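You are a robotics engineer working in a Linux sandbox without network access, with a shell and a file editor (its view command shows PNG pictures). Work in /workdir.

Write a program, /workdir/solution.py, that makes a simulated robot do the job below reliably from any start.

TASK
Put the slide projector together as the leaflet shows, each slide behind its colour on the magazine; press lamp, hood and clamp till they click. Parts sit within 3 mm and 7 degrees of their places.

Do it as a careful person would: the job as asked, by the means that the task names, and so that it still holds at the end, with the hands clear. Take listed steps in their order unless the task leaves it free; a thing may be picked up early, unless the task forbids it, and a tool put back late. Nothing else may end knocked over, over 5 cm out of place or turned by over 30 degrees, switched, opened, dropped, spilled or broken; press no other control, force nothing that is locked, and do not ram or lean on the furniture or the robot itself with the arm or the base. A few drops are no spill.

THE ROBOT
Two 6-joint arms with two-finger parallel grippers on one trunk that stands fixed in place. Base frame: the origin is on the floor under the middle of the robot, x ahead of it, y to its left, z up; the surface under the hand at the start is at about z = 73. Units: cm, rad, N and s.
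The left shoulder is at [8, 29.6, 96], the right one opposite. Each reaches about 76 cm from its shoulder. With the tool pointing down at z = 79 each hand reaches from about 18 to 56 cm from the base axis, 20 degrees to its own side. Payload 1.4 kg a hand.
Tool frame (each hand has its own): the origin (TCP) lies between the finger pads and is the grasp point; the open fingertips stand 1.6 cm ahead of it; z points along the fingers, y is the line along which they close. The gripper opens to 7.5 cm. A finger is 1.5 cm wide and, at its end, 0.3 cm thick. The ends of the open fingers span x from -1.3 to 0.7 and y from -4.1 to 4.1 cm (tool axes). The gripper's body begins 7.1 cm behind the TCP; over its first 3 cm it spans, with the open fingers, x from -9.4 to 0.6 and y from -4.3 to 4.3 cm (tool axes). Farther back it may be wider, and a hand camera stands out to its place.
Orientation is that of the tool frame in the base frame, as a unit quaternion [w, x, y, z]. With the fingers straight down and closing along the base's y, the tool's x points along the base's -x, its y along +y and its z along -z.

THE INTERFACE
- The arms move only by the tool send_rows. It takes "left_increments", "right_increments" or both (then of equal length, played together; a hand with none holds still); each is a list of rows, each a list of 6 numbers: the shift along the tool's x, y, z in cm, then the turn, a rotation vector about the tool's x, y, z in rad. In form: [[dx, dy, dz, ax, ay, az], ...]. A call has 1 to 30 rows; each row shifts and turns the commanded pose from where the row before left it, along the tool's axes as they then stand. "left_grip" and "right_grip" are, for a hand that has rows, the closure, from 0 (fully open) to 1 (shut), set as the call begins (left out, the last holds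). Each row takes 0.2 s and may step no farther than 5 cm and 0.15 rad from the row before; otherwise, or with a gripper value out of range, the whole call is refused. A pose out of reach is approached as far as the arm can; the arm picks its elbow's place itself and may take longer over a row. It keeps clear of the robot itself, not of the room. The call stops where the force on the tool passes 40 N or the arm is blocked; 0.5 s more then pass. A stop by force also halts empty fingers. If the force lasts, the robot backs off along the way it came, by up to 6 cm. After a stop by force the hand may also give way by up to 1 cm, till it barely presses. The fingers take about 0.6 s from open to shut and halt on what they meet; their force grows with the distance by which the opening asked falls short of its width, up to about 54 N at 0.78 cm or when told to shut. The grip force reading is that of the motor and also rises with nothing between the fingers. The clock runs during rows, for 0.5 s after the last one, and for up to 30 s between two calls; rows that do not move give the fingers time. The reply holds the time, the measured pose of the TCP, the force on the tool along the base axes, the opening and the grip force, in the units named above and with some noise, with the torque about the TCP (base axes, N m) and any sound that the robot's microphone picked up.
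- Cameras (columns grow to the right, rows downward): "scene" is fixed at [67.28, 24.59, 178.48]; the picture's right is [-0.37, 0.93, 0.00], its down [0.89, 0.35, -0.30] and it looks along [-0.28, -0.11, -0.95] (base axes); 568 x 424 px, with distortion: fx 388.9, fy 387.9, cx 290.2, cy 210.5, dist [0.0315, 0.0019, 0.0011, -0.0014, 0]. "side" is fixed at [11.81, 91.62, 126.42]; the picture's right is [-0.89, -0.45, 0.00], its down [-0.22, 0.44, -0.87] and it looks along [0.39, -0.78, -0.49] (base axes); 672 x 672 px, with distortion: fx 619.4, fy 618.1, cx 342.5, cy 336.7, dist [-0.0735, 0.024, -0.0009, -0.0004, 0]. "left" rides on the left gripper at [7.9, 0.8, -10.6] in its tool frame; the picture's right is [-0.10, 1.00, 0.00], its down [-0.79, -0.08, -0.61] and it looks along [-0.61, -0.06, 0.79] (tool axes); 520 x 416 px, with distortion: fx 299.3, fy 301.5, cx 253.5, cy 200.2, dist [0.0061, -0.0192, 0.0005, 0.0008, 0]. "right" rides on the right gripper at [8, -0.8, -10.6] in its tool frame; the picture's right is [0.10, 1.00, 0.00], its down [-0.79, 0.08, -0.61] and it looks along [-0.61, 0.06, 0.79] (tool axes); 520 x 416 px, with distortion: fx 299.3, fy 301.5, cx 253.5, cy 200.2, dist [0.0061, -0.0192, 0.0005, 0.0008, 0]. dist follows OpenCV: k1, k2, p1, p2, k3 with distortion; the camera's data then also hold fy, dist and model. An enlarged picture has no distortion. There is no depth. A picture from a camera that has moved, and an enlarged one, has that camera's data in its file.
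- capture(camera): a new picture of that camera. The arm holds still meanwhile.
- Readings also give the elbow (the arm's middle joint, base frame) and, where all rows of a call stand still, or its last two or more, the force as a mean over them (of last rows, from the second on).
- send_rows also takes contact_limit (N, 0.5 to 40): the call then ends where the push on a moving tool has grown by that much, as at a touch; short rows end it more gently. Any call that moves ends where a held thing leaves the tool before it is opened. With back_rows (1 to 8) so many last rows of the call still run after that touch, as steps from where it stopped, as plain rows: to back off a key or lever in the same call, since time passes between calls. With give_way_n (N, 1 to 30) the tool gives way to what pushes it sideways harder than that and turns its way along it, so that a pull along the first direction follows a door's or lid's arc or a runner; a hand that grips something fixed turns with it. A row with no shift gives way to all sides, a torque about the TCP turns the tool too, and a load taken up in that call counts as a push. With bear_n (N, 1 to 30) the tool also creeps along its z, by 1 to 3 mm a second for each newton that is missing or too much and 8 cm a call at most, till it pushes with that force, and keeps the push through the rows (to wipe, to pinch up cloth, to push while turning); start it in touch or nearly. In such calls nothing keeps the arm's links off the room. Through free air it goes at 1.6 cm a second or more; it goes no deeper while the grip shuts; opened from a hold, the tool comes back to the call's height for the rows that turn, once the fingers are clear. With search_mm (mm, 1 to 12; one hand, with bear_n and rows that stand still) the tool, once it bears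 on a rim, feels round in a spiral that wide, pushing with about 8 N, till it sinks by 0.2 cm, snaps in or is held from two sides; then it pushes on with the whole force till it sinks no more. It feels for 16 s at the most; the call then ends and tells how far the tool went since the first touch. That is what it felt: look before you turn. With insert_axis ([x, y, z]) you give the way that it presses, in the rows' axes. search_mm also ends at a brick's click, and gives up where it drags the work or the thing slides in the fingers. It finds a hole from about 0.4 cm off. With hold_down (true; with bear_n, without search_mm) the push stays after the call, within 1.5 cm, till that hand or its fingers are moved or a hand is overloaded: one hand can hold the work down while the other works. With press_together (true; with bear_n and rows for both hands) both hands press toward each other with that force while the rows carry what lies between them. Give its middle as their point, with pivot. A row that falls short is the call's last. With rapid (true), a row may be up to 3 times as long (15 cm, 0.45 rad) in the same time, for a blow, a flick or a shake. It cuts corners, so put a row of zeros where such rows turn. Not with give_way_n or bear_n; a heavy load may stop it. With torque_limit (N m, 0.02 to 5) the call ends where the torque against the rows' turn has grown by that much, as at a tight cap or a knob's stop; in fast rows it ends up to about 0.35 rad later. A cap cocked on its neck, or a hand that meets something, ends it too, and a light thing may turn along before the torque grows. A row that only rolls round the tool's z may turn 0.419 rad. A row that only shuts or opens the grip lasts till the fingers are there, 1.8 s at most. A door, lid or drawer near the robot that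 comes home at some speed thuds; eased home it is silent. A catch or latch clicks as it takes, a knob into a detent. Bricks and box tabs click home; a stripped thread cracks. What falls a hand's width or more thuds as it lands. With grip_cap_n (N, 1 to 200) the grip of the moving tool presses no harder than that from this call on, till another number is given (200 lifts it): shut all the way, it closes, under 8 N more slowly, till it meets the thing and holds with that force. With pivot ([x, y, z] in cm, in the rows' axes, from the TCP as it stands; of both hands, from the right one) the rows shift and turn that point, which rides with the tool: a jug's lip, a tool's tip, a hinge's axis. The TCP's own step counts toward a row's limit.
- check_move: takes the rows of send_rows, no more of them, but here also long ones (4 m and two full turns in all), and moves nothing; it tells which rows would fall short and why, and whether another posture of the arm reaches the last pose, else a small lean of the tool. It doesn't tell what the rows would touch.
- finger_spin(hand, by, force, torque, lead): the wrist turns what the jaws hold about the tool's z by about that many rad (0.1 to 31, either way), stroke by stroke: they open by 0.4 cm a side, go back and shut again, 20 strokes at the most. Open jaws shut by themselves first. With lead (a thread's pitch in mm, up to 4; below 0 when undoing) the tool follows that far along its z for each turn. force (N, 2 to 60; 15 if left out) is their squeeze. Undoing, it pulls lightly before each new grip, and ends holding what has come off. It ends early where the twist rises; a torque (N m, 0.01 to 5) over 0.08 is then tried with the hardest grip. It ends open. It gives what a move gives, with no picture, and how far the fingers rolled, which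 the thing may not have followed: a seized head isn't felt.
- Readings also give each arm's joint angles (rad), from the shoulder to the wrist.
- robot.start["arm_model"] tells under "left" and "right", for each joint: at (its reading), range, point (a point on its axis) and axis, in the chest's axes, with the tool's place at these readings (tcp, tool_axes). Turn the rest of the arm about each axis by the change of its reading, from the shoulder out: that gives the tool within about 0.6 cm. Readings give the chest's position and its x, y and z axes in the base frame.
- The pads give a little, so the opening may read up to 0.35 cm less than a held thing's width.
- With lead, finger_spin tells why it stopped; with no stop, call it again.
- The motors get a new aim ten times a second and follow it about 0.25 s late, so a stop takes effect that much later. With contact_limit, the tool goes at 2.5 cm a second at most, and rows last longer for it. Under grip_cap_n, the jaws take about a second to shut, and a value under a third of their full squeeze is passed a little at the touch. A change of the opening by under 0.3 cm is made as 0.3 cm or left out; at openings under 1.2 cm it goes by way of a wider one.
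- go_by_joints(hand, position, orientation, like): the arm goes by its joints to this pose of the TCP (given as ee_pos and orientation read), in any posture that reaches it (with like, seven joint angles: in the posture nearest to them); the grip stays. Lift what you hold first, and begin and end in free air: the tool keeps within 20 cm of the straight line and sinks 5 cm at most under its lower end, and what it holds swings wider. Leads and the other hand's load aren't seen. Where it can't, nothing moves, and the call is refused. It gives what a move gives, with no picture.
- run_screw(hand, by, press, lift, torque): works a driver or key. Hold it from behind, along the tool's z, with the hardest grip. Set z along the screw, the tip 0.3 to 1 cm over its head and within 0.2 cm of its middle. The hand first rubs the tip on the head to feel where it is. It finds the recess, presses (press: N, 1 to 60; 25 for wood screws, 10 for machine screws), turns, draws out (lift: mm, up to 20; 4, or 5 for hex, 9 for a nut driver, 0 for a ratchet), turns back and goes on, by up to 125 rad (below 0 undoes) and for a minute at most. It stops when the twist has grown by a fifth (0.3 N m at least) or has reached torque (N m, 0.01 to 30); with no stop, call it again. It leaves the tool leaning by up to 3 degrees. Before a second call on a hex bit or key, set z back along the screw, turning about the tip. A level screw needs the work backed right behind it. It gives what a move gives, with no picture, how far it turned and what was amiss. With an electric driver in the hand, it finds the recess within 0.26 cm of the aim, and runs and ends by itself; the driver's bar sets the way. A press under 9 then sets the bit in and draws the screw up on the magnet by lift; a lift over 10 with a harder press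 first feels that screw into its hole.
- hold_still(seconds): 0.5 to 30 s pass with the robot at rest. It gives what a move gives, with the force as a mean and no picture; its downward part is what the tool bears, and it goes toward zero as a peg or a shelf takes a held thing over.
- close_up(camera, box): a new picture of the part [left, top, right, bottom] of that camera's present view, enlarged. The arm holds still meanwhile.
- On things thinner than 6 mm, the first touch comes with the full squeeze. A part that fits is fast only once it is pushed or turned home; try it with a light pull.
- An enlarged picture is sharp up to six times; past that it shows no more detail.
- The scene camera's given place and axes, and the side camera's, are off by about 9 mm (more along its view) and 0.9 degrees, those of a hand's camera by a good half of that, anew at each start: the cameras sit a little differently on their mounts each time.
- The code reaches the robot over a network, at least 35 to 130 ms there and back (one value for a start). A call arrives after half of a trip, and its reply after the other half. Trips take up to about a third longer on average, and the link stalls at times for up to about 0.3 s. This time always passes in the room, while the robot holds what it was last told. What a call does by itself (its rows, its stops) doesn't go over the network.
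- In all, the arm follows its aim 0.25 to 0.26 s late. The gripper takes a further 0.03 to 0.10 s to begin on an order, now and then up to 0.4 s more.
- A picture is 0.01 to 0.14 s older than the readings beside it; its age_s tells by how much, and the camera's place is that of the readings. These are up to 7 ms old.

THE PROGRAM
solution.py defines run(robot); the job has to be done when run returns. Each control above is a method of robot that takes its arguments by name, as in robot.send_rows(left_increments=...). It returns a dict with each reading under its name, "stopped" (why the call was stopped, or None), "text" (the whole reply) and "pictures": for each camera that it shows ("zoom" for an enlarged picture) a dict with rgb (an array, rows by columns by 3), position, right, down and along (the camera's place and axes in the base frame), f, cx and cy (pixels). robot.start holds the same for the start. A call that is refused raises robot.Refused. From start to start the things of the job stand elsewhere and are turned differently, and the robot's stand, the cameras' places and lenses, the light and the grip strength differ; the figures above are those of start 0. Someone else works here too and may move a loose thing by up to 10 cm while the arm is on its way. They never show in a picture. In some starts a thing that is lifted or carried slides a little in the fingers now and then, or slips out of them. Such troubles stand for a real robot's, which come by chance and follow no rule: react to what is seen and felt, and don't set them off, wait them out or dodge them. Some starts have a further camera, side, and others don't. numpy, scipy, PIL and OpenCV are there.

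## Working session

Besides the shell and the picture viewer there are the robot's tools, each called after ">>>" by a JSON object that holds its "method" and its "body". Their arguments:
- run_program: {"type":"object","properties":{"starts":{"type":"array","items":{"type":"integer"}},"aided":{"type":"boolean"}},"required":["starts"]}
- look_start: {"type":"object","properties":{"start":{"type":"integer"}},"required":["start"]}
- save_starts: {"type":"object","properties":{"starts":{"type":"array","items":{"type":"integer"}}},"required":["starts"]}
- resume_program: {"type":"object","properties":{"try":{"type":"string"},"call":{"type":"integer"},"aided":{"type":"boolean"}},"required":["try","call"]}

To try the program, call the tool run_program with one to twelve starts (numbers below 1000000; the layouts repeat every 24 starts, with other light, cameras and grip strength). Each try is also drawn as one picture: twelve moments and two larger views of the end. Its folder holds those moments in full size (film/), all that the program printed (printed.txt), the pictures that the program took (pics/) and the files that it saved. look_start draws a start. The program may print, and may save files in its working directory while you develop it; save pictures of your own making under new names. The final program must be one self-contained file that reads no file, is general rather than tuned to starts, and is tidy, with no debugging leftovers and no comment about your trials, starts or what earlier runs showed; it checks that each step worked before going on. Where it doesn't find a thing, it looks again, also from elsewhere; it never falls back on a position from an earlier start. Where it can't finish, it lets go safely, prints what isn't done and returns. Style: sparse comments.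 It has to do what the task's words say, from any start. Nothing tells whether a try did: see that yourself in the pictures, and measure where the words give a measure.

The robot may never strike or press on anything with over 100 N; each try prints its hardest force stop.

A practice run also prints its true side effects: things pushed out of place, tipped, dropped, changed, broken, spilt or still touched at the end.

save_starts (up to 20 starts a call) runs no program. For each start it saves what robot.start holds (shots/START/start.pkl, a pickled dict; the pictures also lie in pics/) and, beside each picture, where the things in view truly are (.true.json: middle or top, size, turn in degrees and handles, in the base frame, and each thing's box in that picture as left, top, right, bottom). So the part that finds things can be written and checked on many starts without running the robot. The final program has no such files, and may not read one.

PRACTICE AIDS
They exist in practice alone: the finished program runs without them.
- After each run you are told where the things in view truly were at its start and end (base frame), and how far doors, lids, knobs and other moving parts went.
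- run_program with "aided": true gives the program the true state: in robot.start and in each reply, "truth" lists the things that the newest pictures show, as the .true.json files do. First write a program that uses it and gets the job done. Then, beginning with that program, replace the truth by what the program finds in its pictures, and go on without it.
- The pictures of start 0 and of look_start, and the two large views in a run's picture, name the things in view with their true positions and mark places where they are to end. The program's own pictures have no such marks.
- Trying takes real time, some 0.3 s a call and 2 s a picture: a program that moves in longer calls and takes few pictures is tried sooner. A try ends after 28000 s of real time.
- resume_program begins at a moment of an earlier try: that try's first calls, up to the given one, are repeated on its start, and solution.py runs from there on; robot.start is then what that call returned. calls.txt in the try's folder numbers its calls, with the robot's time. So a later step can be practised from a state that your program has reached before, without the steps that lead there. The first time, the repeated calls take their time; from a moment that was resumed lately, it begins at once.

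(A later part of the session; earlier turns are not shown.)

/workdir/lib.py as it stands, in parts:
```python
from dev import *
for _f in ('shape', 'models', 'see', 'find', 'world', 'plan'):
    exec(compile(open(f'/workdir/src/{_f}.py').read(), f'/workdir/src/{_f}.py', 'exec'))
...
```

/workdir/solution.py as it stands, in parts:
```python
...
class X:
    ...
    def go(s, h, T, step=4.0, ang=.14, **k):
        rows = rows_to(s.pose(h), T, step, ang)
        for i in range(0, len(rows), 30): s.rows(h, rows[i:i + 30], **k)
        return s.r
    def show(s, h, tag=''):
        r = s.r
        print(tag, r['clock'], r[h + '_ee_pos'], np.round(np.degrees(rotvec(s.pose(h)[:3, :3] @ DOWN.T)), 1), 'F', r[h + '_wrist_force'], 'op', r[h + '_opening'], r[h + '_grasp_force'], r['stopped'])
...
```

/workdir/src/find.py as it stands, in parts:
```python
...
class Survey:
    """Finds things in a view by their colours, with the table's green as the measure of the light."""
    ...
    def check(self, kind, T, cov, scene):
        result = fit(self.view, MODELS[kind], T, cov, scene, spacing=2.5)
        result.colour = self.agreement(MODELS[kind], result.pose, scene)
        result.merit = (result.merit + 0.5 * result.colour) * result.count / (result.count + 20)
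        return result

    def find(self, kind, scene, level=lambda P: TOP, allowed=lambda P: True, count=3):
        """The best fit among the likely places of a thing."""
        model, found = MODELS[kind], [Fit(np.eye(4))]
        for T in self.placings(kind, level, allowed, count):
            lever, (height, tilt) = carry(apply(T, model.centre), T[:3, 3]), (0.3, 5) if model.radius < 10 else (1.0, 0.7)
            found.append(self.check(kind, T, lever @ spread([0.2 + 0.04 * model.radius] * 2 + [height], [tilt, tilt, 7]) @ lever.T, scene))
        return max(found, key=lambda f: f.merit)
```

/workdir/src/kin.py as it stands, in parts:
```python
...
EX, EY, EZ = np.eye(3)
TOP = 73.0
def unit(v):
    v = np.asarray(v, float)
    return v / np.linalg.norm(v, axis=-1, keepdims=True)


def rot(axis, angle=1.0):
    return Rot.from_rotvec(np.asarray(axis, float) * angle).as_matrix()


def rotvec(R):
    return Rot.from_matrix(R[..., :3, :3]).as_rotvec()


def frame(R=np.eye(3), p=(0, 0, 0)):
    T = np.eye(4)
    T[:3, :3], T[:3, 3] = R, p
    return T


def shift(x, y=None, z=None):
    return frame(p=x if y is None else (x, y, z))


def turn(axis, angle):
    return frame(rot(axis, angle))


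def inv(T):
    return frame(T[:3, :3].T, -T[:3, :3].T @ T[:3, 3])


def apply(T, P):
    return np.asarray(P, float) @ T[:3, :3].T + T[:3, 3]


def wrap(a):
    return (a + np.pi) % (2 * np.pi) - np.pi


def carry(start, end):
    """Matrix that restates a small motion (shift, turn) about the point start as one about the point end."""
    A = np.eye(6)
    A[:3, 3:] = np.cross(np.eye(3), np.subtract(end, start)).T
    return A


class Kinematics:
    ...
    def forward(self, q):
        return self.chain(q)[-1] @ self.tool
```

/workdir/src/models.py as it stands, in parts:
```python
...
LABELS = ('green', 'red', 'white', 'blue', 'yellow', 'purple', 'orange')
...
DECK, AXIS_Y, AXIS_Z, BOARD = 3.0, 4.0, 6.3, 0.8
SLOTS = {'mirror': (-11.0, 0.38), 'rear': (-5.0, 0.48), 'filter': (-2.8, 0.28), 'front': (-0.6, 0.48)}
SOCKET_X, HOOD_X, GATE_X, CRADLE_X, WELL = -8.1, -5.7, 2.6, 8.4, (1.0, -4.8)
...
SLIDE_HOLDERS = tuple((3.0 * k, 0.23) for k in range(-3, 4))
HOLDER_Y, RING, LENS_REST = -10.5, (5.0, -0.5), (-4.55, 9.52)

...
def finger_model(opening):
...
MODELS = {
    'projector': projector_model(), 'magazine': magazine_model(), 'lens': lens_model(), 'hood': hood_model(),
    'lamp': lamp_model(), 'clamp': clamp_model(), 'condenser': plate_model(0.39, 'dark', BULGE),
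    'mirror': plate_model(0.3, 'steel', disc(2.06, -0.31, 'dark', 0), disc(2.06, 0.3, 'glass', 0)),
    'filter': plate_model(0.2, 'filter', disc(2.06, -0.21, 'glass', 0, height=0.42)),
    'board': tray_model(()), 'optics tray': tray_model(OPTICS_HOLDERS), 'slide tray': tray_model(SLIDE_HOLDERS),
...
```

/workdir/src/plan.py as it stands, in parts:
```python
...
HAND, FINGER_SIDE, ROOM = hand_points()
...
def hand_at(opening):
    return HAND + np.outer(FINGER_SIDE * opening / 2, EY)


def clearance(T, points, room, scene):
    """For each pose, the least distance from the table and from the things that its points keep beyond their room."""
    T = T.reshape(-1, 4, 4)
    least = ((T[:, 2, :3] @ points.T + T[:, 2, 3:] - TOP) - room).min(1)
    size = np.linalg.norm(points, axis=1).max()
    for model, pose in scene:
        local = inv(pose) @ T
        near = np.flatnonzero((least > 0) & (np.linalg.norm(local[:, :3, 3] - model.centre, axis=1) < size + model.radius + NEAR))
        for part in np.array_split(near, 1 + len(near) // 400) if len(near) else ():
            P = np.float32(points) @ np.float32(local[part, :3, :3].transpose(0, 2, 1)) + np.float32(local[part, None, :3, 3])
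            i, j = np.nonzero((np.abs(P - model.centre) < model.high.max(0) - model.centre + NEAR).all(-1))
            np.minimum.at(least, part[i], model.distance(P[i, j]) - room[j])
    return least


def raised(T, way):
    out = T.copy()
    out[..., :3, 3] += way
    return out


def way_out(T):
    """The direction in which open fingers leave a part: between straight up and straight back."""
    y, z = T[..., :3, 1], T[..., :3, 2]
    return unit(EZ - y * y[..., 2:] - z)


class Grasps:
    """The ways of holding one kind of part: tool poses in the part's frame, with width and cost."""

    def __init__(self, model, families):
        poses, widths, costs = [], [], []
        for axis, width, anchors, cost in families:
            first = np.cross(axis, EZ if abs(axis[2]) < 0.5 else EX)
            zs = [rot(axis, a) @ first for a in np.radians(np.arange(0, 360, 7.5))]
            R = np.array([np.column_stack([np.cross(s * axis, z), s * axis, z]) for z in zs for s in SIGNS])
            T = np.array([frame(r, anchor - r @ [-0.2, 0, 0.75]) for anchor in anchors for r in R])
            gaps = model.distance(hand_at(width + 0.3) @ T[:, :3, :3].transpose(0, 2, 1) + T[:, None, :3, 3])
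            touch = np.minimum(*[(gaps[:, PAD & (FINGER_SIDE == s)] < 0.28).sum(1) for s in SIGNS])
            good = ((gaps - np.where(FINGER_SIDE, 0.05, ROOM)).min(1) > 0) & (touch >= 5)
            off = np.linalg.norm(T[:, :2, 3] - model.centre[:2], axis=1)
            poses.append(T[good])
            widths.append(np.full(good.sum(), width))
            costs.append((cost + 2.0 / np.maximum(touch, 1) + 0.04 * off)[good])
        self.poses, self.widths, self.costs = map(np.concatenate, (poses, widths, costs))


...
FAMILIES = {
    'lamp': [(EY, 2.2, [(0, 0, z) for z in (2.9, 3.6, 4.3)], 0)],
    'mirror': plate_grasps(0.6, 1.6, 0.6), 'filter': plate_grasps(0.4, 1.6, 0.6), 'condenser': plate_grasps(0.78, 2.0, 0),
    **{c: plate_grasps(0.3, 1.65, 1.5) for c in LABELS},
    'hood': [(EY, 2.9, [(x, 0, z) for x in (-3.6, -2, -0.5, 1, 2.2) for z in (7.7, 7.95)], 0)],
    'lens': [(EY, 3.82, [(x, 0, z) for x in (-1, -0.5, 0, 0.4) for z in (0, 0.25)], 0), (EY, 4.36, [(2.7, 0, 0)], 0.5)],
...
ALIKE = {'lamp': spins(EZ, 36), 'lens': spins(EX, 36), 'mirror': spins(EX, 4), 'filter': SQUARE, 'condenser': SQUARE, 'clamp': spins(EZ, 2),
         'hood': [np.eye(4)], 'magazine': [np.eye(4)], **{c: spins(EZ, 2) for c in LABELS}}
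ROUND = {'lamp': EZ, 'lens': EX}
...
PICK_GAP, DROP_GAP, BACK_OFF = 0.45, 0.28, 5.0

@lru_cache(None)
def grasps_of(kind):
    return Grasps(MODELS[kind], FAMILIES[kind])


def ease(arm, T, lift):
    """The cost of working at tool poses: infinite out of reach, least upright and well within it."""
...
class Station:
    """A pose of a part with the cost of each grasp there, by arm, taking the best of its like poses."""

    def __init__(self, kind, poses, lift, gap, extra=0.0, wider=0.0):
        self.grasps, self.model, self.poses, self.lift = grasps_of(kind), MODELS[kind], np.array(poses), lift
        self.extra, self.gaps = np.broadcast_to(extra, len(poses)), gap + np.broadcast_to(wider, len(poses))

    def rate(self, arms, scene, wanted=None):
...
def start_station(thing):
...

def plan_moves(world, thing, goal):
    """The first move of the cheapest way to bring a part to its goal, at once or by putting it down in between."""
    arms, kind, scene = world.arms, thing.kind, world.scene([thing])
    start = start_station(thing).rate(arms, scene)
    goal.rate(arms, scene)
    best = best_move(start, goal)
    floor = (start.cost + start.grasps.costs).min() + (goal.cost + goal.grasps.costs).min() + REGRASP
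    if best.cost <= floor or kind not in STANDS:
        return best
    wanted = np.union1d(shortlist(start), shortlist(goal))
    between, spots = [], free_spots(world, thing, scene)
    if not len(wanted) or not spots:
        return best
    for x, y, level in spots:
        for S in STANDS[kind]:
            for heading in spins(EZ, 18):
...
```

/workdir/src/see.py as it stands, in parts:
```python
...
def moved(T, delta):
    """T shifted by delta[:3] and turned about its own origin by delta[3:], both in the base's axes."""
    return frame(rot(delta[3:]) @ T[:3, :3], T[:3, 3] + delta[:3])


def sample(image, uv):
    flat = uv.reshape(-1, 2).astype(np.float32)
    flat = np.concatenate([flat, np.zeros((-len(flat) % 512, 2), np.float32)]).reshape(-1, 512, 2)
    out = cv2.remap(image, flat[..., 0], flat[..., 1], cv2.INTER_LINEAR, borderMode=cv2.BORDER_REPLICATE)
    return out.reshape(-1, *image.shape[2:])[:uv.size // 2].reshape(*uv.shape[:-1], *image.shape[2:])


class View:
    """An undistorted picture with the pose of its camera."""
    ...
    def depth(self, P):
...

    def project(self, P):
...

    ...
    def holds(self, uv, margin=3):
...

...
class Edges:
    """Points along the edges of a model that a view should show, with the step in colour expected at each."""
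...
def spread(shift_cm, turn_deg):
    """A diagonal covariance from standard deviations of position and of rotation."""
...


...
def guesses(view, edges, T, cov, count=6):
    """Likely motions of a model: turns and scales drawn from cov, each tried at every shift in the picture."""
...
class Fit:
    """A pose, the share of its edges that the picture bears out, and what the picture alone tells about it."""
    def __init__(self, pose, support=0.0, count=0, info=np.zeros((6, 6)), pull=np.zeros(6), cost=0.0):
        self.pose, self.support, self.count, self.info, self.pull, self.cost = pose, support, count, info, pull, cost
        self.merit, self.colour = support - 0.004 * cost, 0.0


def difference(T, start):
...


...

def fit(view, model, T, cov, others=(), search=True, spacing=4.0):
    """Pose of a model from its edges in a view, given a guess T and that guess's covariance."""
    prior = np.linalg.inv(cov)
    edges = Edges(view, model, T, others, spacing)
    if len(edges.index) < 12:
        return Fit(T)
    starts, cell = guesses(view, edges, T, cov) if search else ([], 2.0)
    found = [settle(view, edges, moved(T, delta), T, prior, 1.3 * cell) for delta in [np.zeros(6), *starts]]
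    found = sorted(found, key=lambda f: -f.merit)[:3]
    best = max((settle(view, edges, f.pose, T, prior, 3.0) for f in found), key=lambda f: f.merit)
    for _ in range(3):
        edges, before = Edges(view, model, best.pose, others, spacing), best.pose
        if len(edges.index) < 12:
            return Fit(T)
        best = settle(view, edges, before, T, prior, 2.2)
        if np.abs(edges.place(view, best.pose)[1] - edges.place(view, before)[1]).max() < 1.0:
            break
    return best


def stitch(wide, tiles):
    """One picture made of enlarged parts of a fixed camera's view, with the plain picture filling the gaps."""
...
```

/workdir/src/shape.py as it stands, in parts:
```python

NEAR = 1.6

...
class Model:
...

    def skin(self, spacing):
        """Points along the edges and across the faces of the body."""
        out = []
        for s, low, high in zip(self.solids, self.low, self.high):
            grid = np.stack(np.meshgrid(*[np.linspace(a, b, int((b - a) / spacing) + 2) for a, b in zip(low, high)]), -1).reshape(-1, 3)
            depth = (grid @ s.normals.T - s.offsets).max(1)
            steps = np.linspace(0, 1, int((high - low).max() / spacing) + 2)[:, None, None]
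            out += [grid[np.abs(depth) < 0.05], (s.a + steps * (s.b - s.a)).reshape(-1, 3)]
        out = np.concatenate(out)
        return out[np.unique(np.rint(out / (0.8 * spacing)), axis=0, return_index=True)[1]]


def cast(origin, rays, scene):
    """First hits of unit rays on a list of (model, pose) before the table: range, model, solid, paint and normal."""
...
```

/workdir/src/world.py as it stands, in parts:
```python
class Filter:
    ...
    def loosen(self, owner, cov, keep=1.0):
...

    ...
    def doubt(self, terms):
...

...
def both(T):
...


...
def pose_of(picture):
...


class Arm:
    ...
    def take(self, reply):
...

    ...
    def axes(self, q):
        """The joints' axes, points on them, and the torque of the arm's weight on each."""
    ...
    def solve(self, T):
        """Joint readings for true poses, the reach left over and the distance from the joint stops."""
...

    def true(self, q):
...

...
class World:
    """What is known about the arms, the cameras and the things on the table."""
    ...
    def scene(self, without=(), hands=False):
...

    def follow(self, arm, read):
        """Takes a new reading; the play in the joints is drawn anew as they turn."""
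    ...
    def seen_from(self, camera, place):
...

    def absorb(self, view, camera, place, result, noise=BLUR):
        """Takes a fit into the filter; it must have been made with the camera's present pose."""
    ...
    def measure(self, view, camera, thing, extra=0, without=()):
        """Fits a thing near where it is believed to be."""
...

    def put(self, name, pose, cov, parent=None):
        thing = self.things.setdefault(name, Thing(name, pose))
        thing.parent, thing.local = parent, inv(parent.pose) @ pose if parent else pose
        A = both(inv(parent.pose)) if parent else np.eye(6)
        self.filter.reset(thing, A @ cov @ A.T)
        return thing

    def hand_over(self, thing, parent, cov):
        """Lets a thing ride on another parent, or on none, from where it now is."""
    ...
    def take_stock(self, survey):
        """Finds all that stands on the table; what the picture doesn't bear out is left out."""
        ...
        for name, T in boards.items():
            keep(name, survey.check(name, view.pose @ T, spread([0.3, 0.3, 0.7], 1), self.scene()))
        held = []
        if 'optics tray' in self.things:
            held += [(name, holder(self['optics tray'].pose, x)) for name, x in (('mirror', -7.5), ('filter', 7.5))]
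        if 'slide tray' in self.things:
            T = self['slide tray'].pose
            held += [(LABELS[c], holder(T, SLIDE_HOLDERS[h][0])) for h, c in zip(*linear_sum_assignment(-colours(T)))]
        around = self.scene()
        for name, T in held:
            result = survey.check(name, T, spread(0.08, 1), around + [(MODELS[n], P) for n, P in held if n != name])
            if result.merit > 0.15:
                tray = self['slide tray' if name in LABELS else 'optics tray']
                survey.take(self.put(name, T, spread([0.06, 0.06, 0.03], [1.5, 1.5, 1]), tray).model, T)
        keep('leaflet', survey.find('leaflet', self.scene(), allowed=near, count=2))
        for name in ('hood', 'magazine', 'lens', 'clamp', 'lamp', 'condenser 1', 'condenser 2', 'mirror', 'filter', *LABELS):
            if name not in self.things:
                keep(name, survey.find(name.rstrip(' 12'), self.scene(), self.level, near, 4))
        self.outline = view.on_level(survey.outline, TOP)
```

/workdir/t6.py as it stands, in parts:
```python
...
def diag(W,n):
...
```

```bash
cd /workdir
cat > src/act.py <<'E'


DOWN = np.diag([-1.0, 1, -1])
SIGHT = np.radians(29)
STILL = [0.0] * 6
SAFE = 1.4


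class Trouble(Exception):
    """A step went otherwise than planned."""


def between(A, B, share):
    return frame(A[:3, :3] @ rot(rotvec(A[:3, :3].T @ B[:3, :3]), share), A[:3, 3] + share * (B[:3, 3] - A[:3, 3]))


def apart(A, B):
    d = difference(A, B)
    return np.linalg.norm(d[:3]), np.linalg.norm(d[3:])


def rows_through(poses, speed):
    """Evenly paced rows along a chain of poses, slower at both ends."""
    lengths = np.array([max(d, 28 * a) for d, a in map(apart, poses, poses[1:])]) + 1e-6
    marks, total = np.concatenate([[0], np.cumsum(lengths)]), lengths.sum()
    rows, at, now = [], 0.0, poses[0]
    while at < total - 1e-9:
        at = min(at + min(speed, 0.8 + 0.5 * at, 0.5 + 0.4 * (total - at)), total)
        k = min(np.searchsorted(marks, at), len(lengths)) - 1
        then = between(poses[k], poses[k + 1], (at - marks[k]) / lengths[k])
        step, now = inv(now) @ then, then
        rows.append([*step[:3, 3].tolist(), *rotvec(step).tolist()])
    return rows


def leaning(yaw, tilt=0.0):
    """Fingers pointing down, then leant toward a heading, with the camera behind them."""
    return rot(EZ, yaw) @ rot(EY, -tilt) @ DOWN


def aimed(arm, point, yaw, zenith, distance):
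    R = leaning(yaw, zenith - SIGHT)
    return frame(R, point - R @ (arm.mount[:3, 3] + distance * np.array([-np.sin(SIGHT), 0, np.cos(SIGHT)])))


def within_reach(arm, T):
    for _ in range(4):
        q, spare, _ = arm.solve(T)
        if spare < 0.5:
            T = raised(T, (0.55 - spare) * 1.2 * unit(arm.kin.base - apply(T, arm.kin.wrist)) * [1, 1, 0])
    return np.clip(arm.solve(T)[0], arm.kin.range[:, 0] + 0.03, arm.kin.range[:, 1] - 0.03)


def skeleton(arm, q):
    joints, T = arm.axes(q)[1], arm.kin.forward(q)
    hand = apply(T, [(0, 0, 0), (0, 0, 4), (7, 0, -11), (-6, 0, -8), (-4.4, 0, -15)])
    return np.vstack([np.linspace(joints[2], joints[3], 4), joints[4], hand])


def gap(A, B):
    return np.linalg.norm(A.reshape(-1, 1, 3) - B.reshape(-1, 3), axis=-1).min()


class Body:
    """Moves the arms clear of all that is known, and looks through the cameras."""

    def __init__(self, robot):
        self.robot, self.world = robot, World(robot.start)
        self.arms, self.clicks = self.world.arms, 0

    def call(self, name, **arguments):
        reply = getattr(self.robot, name)(**arguments)
        for arm in self.arms:
            self.world.follow(arm, arm.take(reply))
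        self.clicks += 'click' in reply['text']
        return reply

    def send(self, arm, rows, opening=None, **options):
        if opening is not None:
            options[arm.side + '_grip'] = float(np.clip(1 - opening / 7.5, 0, 1))
        for k in range(0, len(rows), 30):
            stopped = self.call('send_rows', **{arm.side + '_increments': rows[k:k + 30]}, **options)['stopped']
            if stopped:
                return stopped

    def move(self, arm, poses, speed=1.5, **options):
        stopped = self.send(arm, rows_through([arm.read, *map(arm.reading, poses)], speed), **options)
        if stopped:
            raise Trouble(f'the {arm.side} arm was stopped: {stopped}')

    def settle(self, arm, T, within=0.04, tries=4):
        """Repeats a move until the soft joints have brought the tool there."""
        for _ in range(tries):
            distance, angle = apart(arm.pose, T)
            if distance < within and angle < 0.008 + 0.05 * within:
                break
            self.move(arm, [T])

    def load(self, arm):
        return next((t for t in self.world.things.values() if t.parent is arm), None)

    def room(self, arm, poses, opening, without=()):
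        """The room that a hand and its load have at each of some poses."""
        load, points, room = self.load(arm), hand_at(opening), np.minimum(ROOM, 0.7)
        if load:
            skin = apply(load.local, load.model.skin(0.8))
            points, room = np.vstack([points, skin]), np.concatenate([room, np.zeros(len(skin))])
        return clearance(np.array(poses), points, room, self.world.scene([load, *without]), NEAR)

    def clear_above(self, arm, T, opening):
        """The nearest pose over T with room enough to travel from."""
        poses = [arm.true(within_reach(arm, raised(T, h * EZ))) if h else T for h in np.arange(0, 16, 1.5)]
        room = self.room(arm, poses, opening)
        return poses[:np.argmax(np.minimum(room, SAFE + 0.2)) + 1]

    def route(self, arm, end, opening):
        """Joint angles along the lowest arch to a pose that leaves room all the way."""
        q0, q1 = arm.q, arm.solve(end)[0]
        count = int(max(np.abs(q1 - q0).max() / 0.08, apart(arm.pose, end)[0] / 2)) + 2
        line = [arm.true(q) for q in np.linspace(q0, q1, count)]
        low, high = sorted((line[0][2, 3], line[-1][2, 3]))
        ends, best = self.room(arm, [line[0], line[-1]], opening), None
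        for level in (low, high, *(high + np.array([2, 4, 7, 10, 14, 20]))):
            heights = lambda T: np.arange(T[2, 3], level, 1.5)
            poses = [(line[0], z) for z in heights(line[0])] + [(T, max(T[2, 3], level)) for T in line] + [(line[-1], z) for z in heights(line[-1])[::-1]]
            way = [within_reach(arm, raised(T, (z - T[2, 3]) * EZ)) for T, z in poses]
            room = self.room(arm, [arm.true(q) for q in way], opening)
            short = (np.minimum(SAFE, np.minimum(*[e + 0.3 * np.arange(len(way))[::s] for e, s in zip(ends - 0.25, (1, -1))])) - room).max()
            if best is None or short < best[0]:
                best = short, way
            if short <= 0:
                break
        if best[0] > SAFE - 0.3:
            raise Trouble(f'the {arm.side} arm has no free way')
        return best[1]

    def other(self, arm):
        return self.arms[arm is self.arms[0]]

    def travel(self, arm, end, opening=None):
        width = arm.opening if opening is None else opening
        way, other = self.route(arm, end, max(width, arm.opening)), self.other(arm)
        if gap(np.array([skeleton(arm, q) for q in way[::2] + way[-1:]]), skeleton(other, other.q)) < 16:
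            self.park(other)
        self.move(arm, [*map(arm.true, way[1:-1]), end], 3.9, opening=opening)

    def park(self, arm):
        side = np.sign(arm.kin.base[1])
        T = frame(leaning(1.3 * side), [13, 56 * side, 102])
        if apart(arm.pose, T)[0] > 6:
            self.move(arm, [arm.true(q) for q in self.route(arm, T, arm.opening)[1:]], 3.9)

    def picture(self, arm, box):
        picture = self.robot.close_up(camera=arm.side, box=[int(v) for v in box])['pictures']['zoom']
        self.world.follow(arm, pose_of(picture) @ inv(arm.mount))
        return View(picture, arm.camera.pose)

    def look(self, arm, point, radius):
        """A picture by a hand's camera that takes in a ball about a point."""
        lens, Q = arm.lens, apply(inv(arm.camera.pose), point)
        half = lens['size'] / 2 * np.clip(2 * radius * lens['f'] / Q[2] / lens['size'][1], 0.2, 0.8)
        middle = np.clip(Q[:2] / Q[2] * lens['f'] + [lens['cx'], lens['cy']], half, lens['size'] * [1, 0.81] - half)
        return self.picture(arm, [*(middle - half), *(middle + half)])

    def vantage(self, arm, point, distance, yaws, zeniths, extra=lambda T: 0.0):
        """The handiest of some poses from which a hand's camera sees a point."""
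        T = np.array([aimed(arm, point, yaw, zenith, distance) for yaw in yaws for zenith in np.radians(zeniths)])
        cost = ease(arm, T, 0)
        k = np.flatnonzero(np.isfinite(cost))
        if len(k):
            cost[k] += np.where(self.room(arm, T[k], 7.5) > SAFE, [extra(P) for P in T[k]], np.inf)
        return T[cost.argmin()] if np.isfinite(cost.min()) else None

    def heading(self, arm, point):
        x, y = (point - arm.kin.base)[:2]
        return np.arctan2(y, x)

    def overview(self):
        """The whole table in one sharp picture from the camera overhead."""
        for arm in self.arms:
            self.park(arm)
        wide = self.robot.capture(camera='scene')['pictures']['scene']
        view = View(wide, self.world.overhead.pose)
        table = np.array([[x, y, TOP + 1] for x in np.arange(24, 86, 2.0) for y in np.arange(-58, 72, 2.0)])
        uv = view.project(table)
        uv = uv[view.holds(uv, 0)]
        size = (view.size * view.f / np.median(view.depth(table)) / 9.5).astype(int)
        spaced = lambda values, k: np.clip(np.linspace(values.min(), values.max() - size[k], int(np.ptp(values) / (size[k] - 3)) + 1), 0, view.size[k] - size[k]).astype(int)
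        corners = [(x, y) for y in spaced(uv[:, 1], 1) for x in spaced(uv[(uv[:, 1] >= y) & (uv[:, 1] <= y + size[1]), 0], 0)]
        tiles = [self.robot.close_up(camera='scene', box=[*map(int, c), *map(int, c + size)])['pictures']['zoom'] for c in corners]
        return Survey(View(stitch(wide, tiles), view.pose))

    def find_fingers(self, arm):
        """Learns how the camera sits on the hand from the open fingers."""
        world, view = self.world, self.picture(arm, np.repeat(arm.lens['size'][None], 2, 0).ravel() * [0.25, 0.31, 0.73, 0.79])
        result = fit(view, finger_model(round(arm.opening, 2)), arm.pose, 2 * world.filter.doubt(world.seen_from(arm.camera, arm)) + BLUR)
        if result.support > 0.45:
            world.absorb(view, arm.camera, arm, result)
        return result.support > 0.45

    def get_bearings(self, arm):
        """Learns the errors of an arm from views of the projector and of the tray on its side."""
        world = self.world
        trays = sorted((t for t in world.things.values() if 'tray' in t.name), key=lambda t: np.linalg.norm(t.centre - arm.kin.base))
        inward = -np.sign(arm.kin.base[1])
        for thing, swing in [(world['projector'], 0), (world['projector'], 60), *[(tray, -45) for tray in trays[:1]]]:
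            wish = self.heading(arm, thing.centre) + inward * np.radians(swing)
            T = self.vantage(arm, thing.centre, 33, wish + np.radians([0, 20, -20, 40, -40]), (30, 40, 50),
                             lambda T: 2 * abs(wrap(np.arctan2(-T[1, 0], -T[0, 0]) - wish)))
            if T is not None:
                self.travel(arm, T)
                world.observe(self.look(arm, thing.centre, 16), arm.camera)
E
python - <<'E'
s=open('/workdir/src/plan.py').read()
s=s.replace('''def clearance(T, points, room, scene):
    """For each pose, the least distance from the table and from the things that its points keep beyond their room."""''','''def clearance(T, points, room, scene, limit=1.5):
    """For each pose, the least distance from the table and from the things that its points keep beyond their room."""''')
s=s.replace("near = np.flatnonzero((least > 0) & (np.linalg.norm(local[:, :3, 3] - model.centre, axis=1) < size + model.radius + NEAR))","near = np.flatnonzero((least > -1) & (np.linalg.norm(local[:, :3, 3] - model.centre, axis=1) < size + model.radius + limit))")
s=s.replace("< model.high.max(0) - model.centre + NEAR).all(-1))","< model.high.max(0) - model.centre + limit).all(-1))")
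open('/workdir/src/plan.py','w').write(s)
s=open('/workdir/src/shape.py').read()
s=s.replace("NEAR = 1.6","NEAR = 2.5").replace("    def skin(self, spacing):","    @lru_cache(None)\n    def skin(self, spacing):")
open('/workdir/src/shape.py','w').write(s)
E
```

```text
(no output)
```

```bash
cd /workdir && python - <<'E'
s=open('src/world.py').read()
s=s.replace('''    def put(self, name, pose, cov, parent=None):''','''    def upset(self, thing):
        """How a thing may have moved unseen: slid in the fingers, been pushed along the table, or knocked."""
        if isinstance(thing.parent, Arm):
            point, cov = np.array([0, 0, 0.7]), spread([0.5, 0.03, 0.5], [1.5, 10, 1.5])
        else:
            point = apply(thing.local, thing.model.centre)
            cov = spread([3, 3, 0.01], [0.05, 0.05, 10]) if thing.model.radius > 10 else spread([0.8, 0.8, 0.4], 12)
        lever = carry(point, thing.local[:3, 3])
        return lever @ cov @ lever.T

    def confirm(self, view, camera, thing, suspect=False):
        """Measures a thing, also farther off where it fits badly or is suspect, and learns from a good fit."""
        result = self.measure(view, camera, thing)
        if result.count > 40 and not result.good:
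            cov = 2.5 * self.filter.doubt(self.seen_from(camera, thing)) + spread(0.08, 0.4)
            again = fit(view, thing.model, thing.pose, cov, self.scene([thing], True), start=result.pose)
            result = max(result, again, key=lambda f: f.merit)
        if suspect or (result.count > 150 and not result.good and thing.parent is None):
            wide, A = self.upset(thing), both(thing.parent.pose) if thing.parent else np.eye(6)
            other = self.measure(view, camera, thing, A @ wide @ A.T)
            if other.good and other.support > result.support + (0.05 if result.good else -0.02):
                self.filter.loosen(thing, wide)
                result = other
        if result.good:
            self.absorb(view, camera, thing, result)
        return result

    def observe(self, view, camera, focus=None):
        """Learns from all that a view shows, the large things first; returns the fit of the thing in focus."""
        loose = [t for t in self.things.values() if t is not focus and t.name != 'leaflet' and (t.parent is None or t.model.radius > 5)]
        near = [t for t in loose if view.depth(t.centre) > 3 and view.holds(view.project(t.centre), -t.model.radius * view.f / view.depth(t.centre))]
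        counts = {t: len(Edges(view, t.model, t.pose, self.scene([t], True), 8).index) for t in near}
        for thing in sorted(near, key=lambda t: -counts[t] * t.model.radius ** 0.5):
            if counts[thing] >= 20:
                self.confirm(view, camera, thing)
        return self.confirm(view, camera, focus, True) if focus else None

    def put(self, name, pose, cov, parent=None):''')
s=s.replace('''        around = self.scene()
        for name, T in held:''','''        around = self.scene()
        if 'slide tray' in self.things:
            T = self['slide tray'].pose @ shift(LENS_REST[0] + LENS_OFFSET, LENS_REST[1], 3.31)
            if survey.check('lens', T, spread(0.08, 1), around).merit > 0.5:
                held.append(('lens', T))
        for name, T in held:''')
s=s.replace("tray = self['slide tray' if name in LABELS else 'optics tray']","tray = self['optics tray' if name in ('mirror', 'filter') else 'slide tray']")
open('src/world.py','w').write(s)
s=open('src/models.py').read()
s=s.replace("HOLDER_Y, RING, LENS_REST = -10.5, (5.0, -0.5), (-4.55, 9.52)","HOLDER_Y, RING, LENS_REST, LENS_OFFSET = -10.5, (5.0, -0.5), (-4.55, 9.52), 0.58")
open('src/models.py','w').write(s)
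s=open('src/see.py').read()
s=s.replace("""        self.merit, self.colour = support - 0.004 * cost, 0.0
""","""        self.merit, self.colour = support - 0.004 * cost, 0.0
        self.good = count >= 25 and support > 0.39 + 6 / count and cost < 30
""")
s=s.replace('''def fit(view, model, T, cov, others=(), search=True, spacing=4.0):
    """Pose of a model from its edges in a view, given a guess T and that guess's covariance."""
    prior = np.linalg.inv(cov)
    edges = Edges(view, model, T, others, spacing)
    if len(edges.index) < 12:
        return Fit(T)
    starts, cell = guesses(view, edges, T, cov) if search else ([], 2.0)
    found = [settle(view, edges, moved(T, delta), T, prior, 1.3 * cell) for delta in [np.zeros(6), *starts]]
''','''def fit(view, model, T, cov, others=(), start=None, spacing=4.0):
    """Pose of a model from its edges in a view, given a guess T and that guess's covariance."""
    prior, start = np.linalg.inv(cov), T if start is None else start
    edges = Edges(view, model, start, others, spacing)
    if len(edges.index) < 12:
        return Fit(T)
    deltas, cell = guesses(view, edges, start, cov)
    found = [settle(view, edges, moved(start, delta), T, prior, 1.3 * cell) for delta in [np.zeros(6), *deltas]]
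''')
s=s.replace("""    flat = np.concatenate([flat, np.zeros((-len(flat) % 512, 2), np.float32)]).reshape(-1, 512, 2)""","""    flat = np.concatenate([flat, np.zeros((512 - len(flat) % 512, 2), np.float32)]).reshape(-1, 512, 2)""")
open('src/see.py','w').write(s)

s=open('src/plan.py').read()
s=s.replace('''    def __init__(self, kind, poses, lift, gap, extra=0.0, wider=0.0):
        self.grasps, self.model, self.poses, self.lift = grasps_of(kind), MODELS[kind], np.array(poses), lift
''','''    def __init__(self, kind, poses, lift, gap, extra=0.0, wider=0.0, grasps=None):
        self.grasps, self.model, self.poses, self.lift = grasps or grasps_of(kind), MODELS[kind], np.array(poses), lift
''')
s=s.replace('''    def __init__(self, model, families):
        poses, widths, costs = [], [], []
        for axis''','''    def __init__(self, poses, widths, costs):
        self.poses, self.widths, self.costs = map(np.array, (poses, widths, costs))

    @classmethod
    def around(cls, model, families):
        poses, widths, costs = [], [], []
        for axis''')
s=s.replace("        self.poses, self.widths, self.costs = map(np.concatenate, (poses, widths, costs))","        return cls(*map(np.concatenate, (poses, widths, costs)))")
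s=s.replace("return Grasps(MODELS[kind], FAMILIES[kind])","return Grasps.around(MODELS[kind], FAMILIES[kind])")
s=s.replace('''def plan_moves(world, thing, goal):''','''def plan_moves(world, thing, goal, favour=None):''')
s=s.replace('''    goal.rate(arms, scene)
    best =''','''    goal.rate(arms, scene)
    if favour:
        start.cost[favour.a, favour.g] -= 0.4
    best =''')
open('src/plan.py','w').write(s)
E
cat > src/job.py <<'E'


class Seat:
    """Where a part belongs on its holder, and the heights over it at which to stop and look on the way in."""

    def __init__(self, holder, place, stops, catch=None):
        self.holder, self.pose, self.stops, self.catch = holder, shift(place), stops, catch


def plate_seat(slot_name):
    return Seat('projector', (SLOTS[slot_name][0], AXIS_Y, AXIS_Z), (2.5,))


SEATS = {
    'lamp': Seat('projector', (SOCKET_X, AXIS_Y, 3.1), (1.8,), catch=(0, 0, 6.0)),
    'mirror': plate_seat('mirror'), 'condenser 1': plate_seat('rear'), 'condenser 2': plate_seat('front'), 'filter': plate_seat('filter'),
    'hood': Seat('projector', (HOOD_X, AXIS_Y, DECK), (6.6, 1.2), catch=(0, 0, 8.45)),
    'lens': Seat('projector', (CRADLE_X + LENS_OFFSET, AXIS_Y, AXIS_Z), (2.4,)),
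    'clamp': Seat('projector', (CRADLE_X, AXIS_Y, 5.2), (2.6,), catch=(0, 0, 3.77)),
    'magazine': Seat('projector', (*WELL, DECK), (1.2,))}
GRIP = 30


class Job(Body):
    def goal(self, thing, seat):
        T = self.world[seat.holder].pose @ seat.pose
        return Station(thing.kind, [T @ S for S in ALIKE[thing.kind]], seat.stops[0] + 1, DROP_GAP)

    def inspect(self, arm, thing, point=None):
        view = self.look(arm, thing.centre if point is None else point, thing.model.radius + 3.5)
        return self.world.observe(view, arm.camera, thing)

    def post_witness(self, worker, point, poses):
        """Sets the other hand where its camera sees a point from the side; returns that arm if it could."""
        arm, world = self.other(worker), self.world
        busy = np.array([skeleton(worker, q) for q in [worker.q, *worker.solve(np.array(poses))[0]]])
        own = unit((point - apply(poses[-1], worker.mount[:3, 3])) * [1, 1, 0])
        hidden = [(finger_model(round(worker.opening, 2)), poses[-1]), *world.scene([self.load(worker)])]
        targets = point + np.array([(x, y, z) for x in (-1.5, 1.5) for y in (-1.5, 1.5) for z in (-0.5, 1.5)])

        def cost(T):
            eye = apply(T, arm.mount[:3, 3])
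            blocked = (cast(eye, unit(targets - eye), hidden)[0] < np.linalg.norm(targets - eye, axis=1) - 2.5).mean()
            crowded = gap(skeleton(arm, arm.solve(T)[0]), busy) < 19
            return np.inf if crowded else 3 * blocked + (unit((point - eye) * [1, 1, 0]) @ own) ** 2 + 0.5 * (apart(T, arm.pose)[0] > 12)

        T = self.vantage(arm, point, 50, self.heading(arm, point) + np.radians(np.arange(-60, 61, 15)), (45, 55), cost)
        seen = apply(inv(arm.pose) @ inv(frame()), point) - arm.mount[:3, 3]
        in_view = unit(seen) @ [-np.sin(SIGHT), 0, np.cos(SIGHT)] > 0.985 and np.linalg.norm(seen) < 65
        if T is not None and not (in_view and cost(arm.pose) < cost(T)):
            self.travel(arm, T, 7.5)
        return arm if T is not None else None

    def approach(self, thing, seat):
        """Brings a hand over a part and plans again on what it sees there."""
        move = plan_moves(self.world, thing, self.goal(thing, seat))
        for _ in range(4):
            if not np.isfinite(move.cost):
                raise Trouble(f'no way to take the {thing.name}')
            arm, (T, opening) = self.arms[move.a], move.first.tool(move.a, move.g)
            self.travel(arm, self.clear_above(arm, raised(T, BACK_OFF * way_out(T)), opening)[-1], max(opening, 4.0))
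            if not self.inspect(arm, thing).good:
                raise Trouble(f'the {thing.name} is not where it was')
            move = plan_moves(self.world, thing, self.goal(thing, seat), move)
            distance, angle = apart(T, move.first.tool(move.a, move.g)[0])
            if np.isfinite(move.cost) and self.arms[move.a] is arm and distance < 2 and angle < 0.3:
                return move
        raise Trouble(f'no steady view of the {thing.name}')

    def pick(self, thing, move):
        world, arm, grasps = self.world, self.arms[move.a], move.first.grasps
        grasp, width, like = grasps.poses[move.g], grasps.widths[move.g], move.first.best[move.a, move.g]
        T, opening = move.first.tool(move.a, move.g)
        way = way_out(T)
        self.move(arm, [*self.clear_above(arm, raised(T, BACK_OFF * way), opening)[::-1], raised(T, 2.6 * way)], opening=opening)
        self.inspect(arm, thing)
        T = start_station(thing).poses[like] @ grasp
        self.settle(arm, raised(T, 2.0 * way), 0.06, 2)
        self.move(arm, [raised(T, 0.7 * way)], 0.8)
        self.settle(arm, T, 0.06, 3)
        if apart(arm.pose, T)[0] > 0.35:
            raise Trouble(f'the fingers met something at the {thing.name}')
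        self.send(arm, [STILL] * 2, 0, grip_cap_n=GRIP)
        if not -0.45 < arm.opening - width < 0.3 or arm.opening < 0.08:
            self.send(arm, [STILL] * 2, max(opening, arm.opening + 0.6))
            raise Trouble(f'the fingers did not close on the {thing.name}')
        off = inv(arm.pose) @ T
        local = shift(off[0, 3], 0, off[2, 3]) @ turn(EY, rotvec(off)[1]) @ inv(grasp)
        lever = carry([0, 0, 0.7], local[:3, 3])
        cov = both(arm.pose) @ lever @ spread([0.1, 0.03, 0.1], [1.2, 2, 1.2]) @ lever.T @ both(arm.pose).T
        world.put(thing.name, arm.pose @ local, cov, arm)
        arm.width = arm.opening
        self.move(arm, [raised(arm.pose, 2.2 * EZ)], 0.8)
        self.move(arm, self.clear_above(arm, arm.pose, arm.opening))

    def holding(self, arm, thing):
        if arm.opening < arm.width - min(0.5 * arm.width, 0.5):
            raise Trouble(f'the {thing.name} slipped out')

    def choose(self, arm, thing, station, width):
        """The best of a station's like poses for a part as it now lies in the hand, and the opening to let it go."""
        held = Station(thing.kind, station.poses, station.lift, DROP_GAP, grasps=Grasps([inv(thing.local)], [width], [0]))
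        held.extra = np.array([0.15 * apart(T, thing.pose)[1] for T in held.poses])
        held.rate([arm], self.world.scene([thing]))
        return held.poses[held.best[0, 0]] if np.isfinite(held.cost[0, 0]) else None

    def set_in(self, arm, thing, pose, holder, stops, slack):
        """Lowers a held part to a pose under the eye of both cameras."""
        relative = inv(holder.pose) @ pose if holder else pose
        target = lambda: holder.pose @ relative if holder else relative
        tool = lambda height, aside=(0, 0): raised(target(), [*aside, height]) @ inv(thing.local)
        height = lambda: thing.pose[2, 3] - target()[2, 3]
        stage = self.clear_above(arm, tool(stops[0] + 1), arm.opening)
        self.travel(arm, stage[-1])
        witness = self.post_witness(arm, apply(target(), thing.model.centre) + stops[-1] * EZ, stage[::-1] + [tool(0)])

        def watch():
            self.holding(arm, thing)
            fits = [self.inspect(eye, thing, (thing.centre + apply(target(), thing.model.centre)) / 2) for eye in (arm, witness) if eye]
            if not any(f.good for f in fits):
                raise Trouble(f'the {thing.name} is not seen in the hand')

        watch()
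        for attempt in range(5):
            aside = 0.12 * min(attempt // 2, 1) * np.array([np.cos(2.1 * attempt), np.sin(2.1 * attempt)])
            for stop in stops if attempt == 0 else [s for s in stops if s > height()][-1:] + [s for s in stops if s <= height()]:
                self.move(arm, [tool(stop + 0.5)], 1.0)
                self.settle(arm, tool(stop), 0.08, 2)
                watch()
                self.settle(arm, tool(stop - 0.2, aside), 0.05, 2)
            for depth in np.linspace(stops[-1] - 0.2, -0.15, 4)[1:]:
                self.move(arm, [tool(depth, aside)], 0.5)
                if height() > max(depth, 0) + 0.4:
                    break
            if height() < slack:
                return
        raise Trouble(f'the {thing.name} does not go in')

    def let_go(self, arm, thing, width, holder):
        world = self.world
        self.send(arm, [STILL] * 2, min(max(width, arm.opening) + 2 * DROP_GAP, 7.5))
        lever = carry(thing.centre, thing.pose[:3, 3])
        world.hand_over(thing, holder, lever @ spread(0.08, 2) @ lever.T)
        T = raised(arm.pose, BACK_OFF * way_out(arm.pose))
        self.move(arm, [raised(arm.pose, 2.5 * way_out(arm.pose)), *self.clear_above(arm, T, arm.opening)], 1.2)

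    def misfit(self, thing, seat):
        """How far a part is from its seat, in cm and rad."""
        goal = self.world[seat.holder].pose @ seat.pose
        distance = np.linalg.norm(thing.centre - apply(goal, thing.model.centre))
        if thing.kind in ROUND:
            return distance, np.arccos(np.clip((thing.pose[:3, :3] @ ROUND[thing.kind]) @ goal[:3, :3] @ ROUND[thing.kind], -1, 1))
        return distance, min(apart(thing.pose, goal @ S)[1] for S in ALIKE[thing.kind])

    def press(self, thing, seat):
        """Presses a part home with shut fingertips, harder and harder until it clicks."""
        world, point = self.world, lambda: apply(thing.pose, seat.catch)
        tips = np.array([(x, y, 1.5) for x in (-0.5, 0.7) for y in (-0.3, 0.3)])
        choices = []
        for arm in self.arms:
            out = self.heading(arm, point())
            for tilt in np.radians(np.arange(0, 46, 7.5)):
                for roll in np.radians(np.arange(-105, 106, 15)):
                    R = leaning(out, tilt) @ rot(EZ, roll)
                    depth = tips @ R[2]
                    tip = R @ np.average(tips, 0, np.exp(-(depth - depth.min()) / 0.15))
                    choices.append((arm, frame(R, -np.array([*tip[:2], depth.min()])), 2 * tilt))
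        cost = np.array([ease(arm, raised(T, point())[None], 3)[0] + extra for arm, T, extra in choices])
        cost[clearance(np.array([raised(T, point() + 0.3 * EZ) for _, T, _ in choices]), hand_at(0), ROOM, world.scene([thing])) <= 0] = np.inf
        if not np.isfinite(cost.min()):
            raise Trouble(f'no way to press the {thing.name}')
        arm, T, _ = choices[cost.argmin()]
        tool = lambda height: raised(T, point() + height * EZ)
        self.travel(arm, self.clear_above(arm, tool(2), 3.0)[-1], 3.0)
        self.inspect(arm, thing)
        self.move(arm, [tool(1.0)], opening=0)
        self.settle(arm, tool(0.4), 0.05, 3)
        clicks, pushed, rest = self.clicks, 0.0, arm.force[2]
        while self.clicks == clicks and pushed < 7 and arm.force[2] - rest < 33:
            step = (tool(0)[:3, 3] - arm.pose[:3, 3]) * [0.7, 0.7, 0] - 0.7 * EZ
            stopped = self.send(arm, [[*(step / 3 @ arm.pose[:3, :3]), 0, 0, 0]] * 3)
            pushed += 0.7
            if stopped:
                break
        sunk = tool(0.4)[2, 3] - arm.pose[2, 3]
        self.send(arm, [[*((pushed - sunk + 1.5) / 6 * EZ @ arm.pose[:3, :3]), 0, 0, 0]] * 6)
        self.move(arm, self.clear_above(arm, tool(3), 3.0), opening=3.0)
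        return arm, self.clicks > clicks

    def fit_part(self, name, seat):
        world, thing = self.world, self.world[name]
        for _ in range(4):
            move = self.approach(thing, seat)
            arm, width, final = self.arms[move.a], move.first.grasps.widths[move.g], move.second.gaps[0] == DROP_GAP
            clicks = self.clicks
            self.pick(thing, move)
            pose = self.choose(arm, thing, move.second, width)
            if pose is None:
                raise Trouble(f'no way to set the {name} down')
            holder = world[seat.holder] if final else None
            self.set_in(arm, thing, pose, holder, seat.stops if final else (1.0,), 0.7 if seat.catch else 0.3)
            self.let_go(arm, thing, width, holder)
            if final:
                if seat.catch and self.clicks == clicks:
                    arm, _ = self.press(thing, seat)
                for eye in (arm, self.other(arm)):
                    self.inspect(eye, thing)
                print(name, 'misfit', self.misfit(thing, seat), (inv(holder.pose) @ thing.pose)[:3, 3], self.clicks)
                return

    def run(self):
        world = self.world
        world.take_stock(self.overview())
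        for arm in self.arms:
            self.find_fingers(arm)
            self.get_bearings(arm)
            self.park(arm)
        seats = SEATS | {c: Seat('magazine', (1.5 * (k - 3), 0, 2.875), (2.7,)) for k, c in enumerate(LABELS)}
        for name, seat in seats.items():
            self.fit_part(name, seat)
        for arm in self.arms:
            self.park(arm)


def run(robot):
    Job(robot).run()
E
cat > src/debug.py <<'E'


# ---- development only ----
import pickle, time, traceback
np.set_printoptions(precision=2, suppress=True, linewidth=200)

class Logged:
    def __init__(self, robot):
        self.robot, self.start, self.Refused, self.n, self.last = robot, robot.start, robot.Refused, 0, robot.start
        self.add('start', {}, robot.start)
    def add(self, name, args, r):
        d = {k: v for k, v in r.items() if k != 'pictures'}
        d['pictures'] = {c: {**p, 'rgb': cv2.imencode('.png', p['rgb'])[1]} for c, p in r.get('pictures', {}).items()}
        if not getattr(self.robot, 'replay', False):
            with open('log.pkl', 'ab') as f:
                pickle.dump((name, args, d), f)
    def __getattr__(self, name):
        def call(**k):
            self.n += 1
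            r = getattr(self.robot, name)(**k)
            self.add(name, k, r); self.last = r
            if name == 'send_rows':
                h = 'left' if 'left_increments' in k else 'right'
                extra = [l for l in r['text'].split('\n') if l.split(':')[0] not in r or l.split(':')[0] in ('sound', 'sounds', 'heard')]
                print(f"    #{self.n} t={r['clock']} {h[0]} n={len(k[h + '_increments'])} {r[h + '_ee_pos']} F{r[h + '_wrist_force']} op={r[h + '_opening']}/{r[h + '_grasp_force']}", r['stopped'] or '', *extra)
            return r
        return call

def traced(cls, name, show):
    plain = getattr(cls, name)
    def wrapper(self, *a, **k):
        text = show(self, None, *a, **k)
        if text: print(text)
        out = plain(self, *a, **k)
        return out
    setattr(cls, name, wrapper)

_confirm = World.confirm
def confirm(self, view, camera, thing, suspect=False):
    before, rel = thing.local, inv(camera.pose) @ thing.pose
    r = _confirm(self, view, camera, thing, suspect)
    d = difference(inv(camera.pose) @ thing.pose, rel)
    print(f"{'  *' if suspect else '   '}{thing.name[:9]}{'' if r.good else '!!'} {r.support:.2f}/{r.count}/c{r.cost:.0f} d={np.linalg.norm(d[:3]):.2f},{np.degrees(np.linalg.norm(d[3:])):.1f}", end='\n' if suspect else ';')
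    return r
World.confirm = confirm
_observe = World.observe
def observe(self, view, camera, focus=None):
    print(f'    @{LOG.n} {camera.parent.side[0] if camera.parent else "top"}', end='')
    r = _observe(self, view, camera, focus)
    if not focus: print()
    with open('views.pkl', 'ab') as f:
        pickle.dump((LOG.n, view.pose, {n: t.pose for n, t in self.things.items()}, [(a.pose, a.opening) for a in self.arms]), f)
    return r
World.observe = observe
_plan = plan_moves
def plan_moves(world, thing, goal, favour=None):
    t = time.process_time(); m = _plan(world, thing, goal, favour)
    tilt = lambda st: np.degrees(np.arccos(-st.tool(m.a, m.g)[0][2, 2]))
    print(f"  plan {thing.name} {'LR'[m.a]} g={m.g} w={m.first.grasps.widths[m.g]} cost={m.cost:.2f} tilts {tilt(m.first):.0f}>{tilt(m.second):.0f}", '' if m.second is goal else f'via {m.second.poses[0][:3, 3]}', f'{time.process_time() - t:.1f}s')
    return m
for _n in ('approach', 'pick', 'let_go', 'press', 'post_witness', 'set_in'):
    traced(Job, _n, lambda self, _, *a, _n=_n, **k: f'  {_n}')
traced(Job, 'fit_part', lambda self, _, name, *a, **k: f'== {name} (call {LOG.n})')

def run(robot):
    global LOG
    LOG = Logged(robot)
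    try:
        Job(LOG).run()
    except Exception:
        print(traceback.format_exc())
    print('cpu', time.process_time())
E
cat > build.sh <<'E'
#!/bin/bash
# build.sh [dev|final] [extra file]
cd /workdir
cat src/kin.py src/shape.py src/models.py src/see.py src/find.py src/world.py src/plan.py src/act.py src/job.py > build.py
[ "$1" != final ] && cat src/debug.py $2 >> build.py
python -c "import ast;ast.parse(open('/workdir/build.py').read())" && cp build.py solution.py && wc -l solution.py
E
chmod +x build.sh; ./build.sh; sed -i "s/'world', 'plan')/'world', 'plan', 'act', 'job')/" lib.py; OMP_NUM_THREADS=1 python t4.py 8 2 12 15
```

```text
1874 solution.py
8 42  lamp*5.1 mirr0.4 cond0.4 cond0.5 filt0.4 hood*4.1 lens0.5 clam1.3 maga2.5 gree0.2 oran0.2 18s
2 42  lamp0.9 mirr0.3 cond0.4 cond0.4 filt0.4 hood0.9 lens*4.0 clam0.8 maga2.5 gree0.2 oran0.2 12s
12 42  LAMP:s mirr0.3 cond0.2 cond0.4 filt0.3 hood0.3 lens*3.1 clam1.0 maga2.5 gree0.4 oran0.2 13s
15 42  lamp*4.6 mirr0.3 cond0.3 cond0.4 filt0.3 hood3.5 lens*4.4 clam1.3 maga2.6 gree0.4 oran0.2 13s
```

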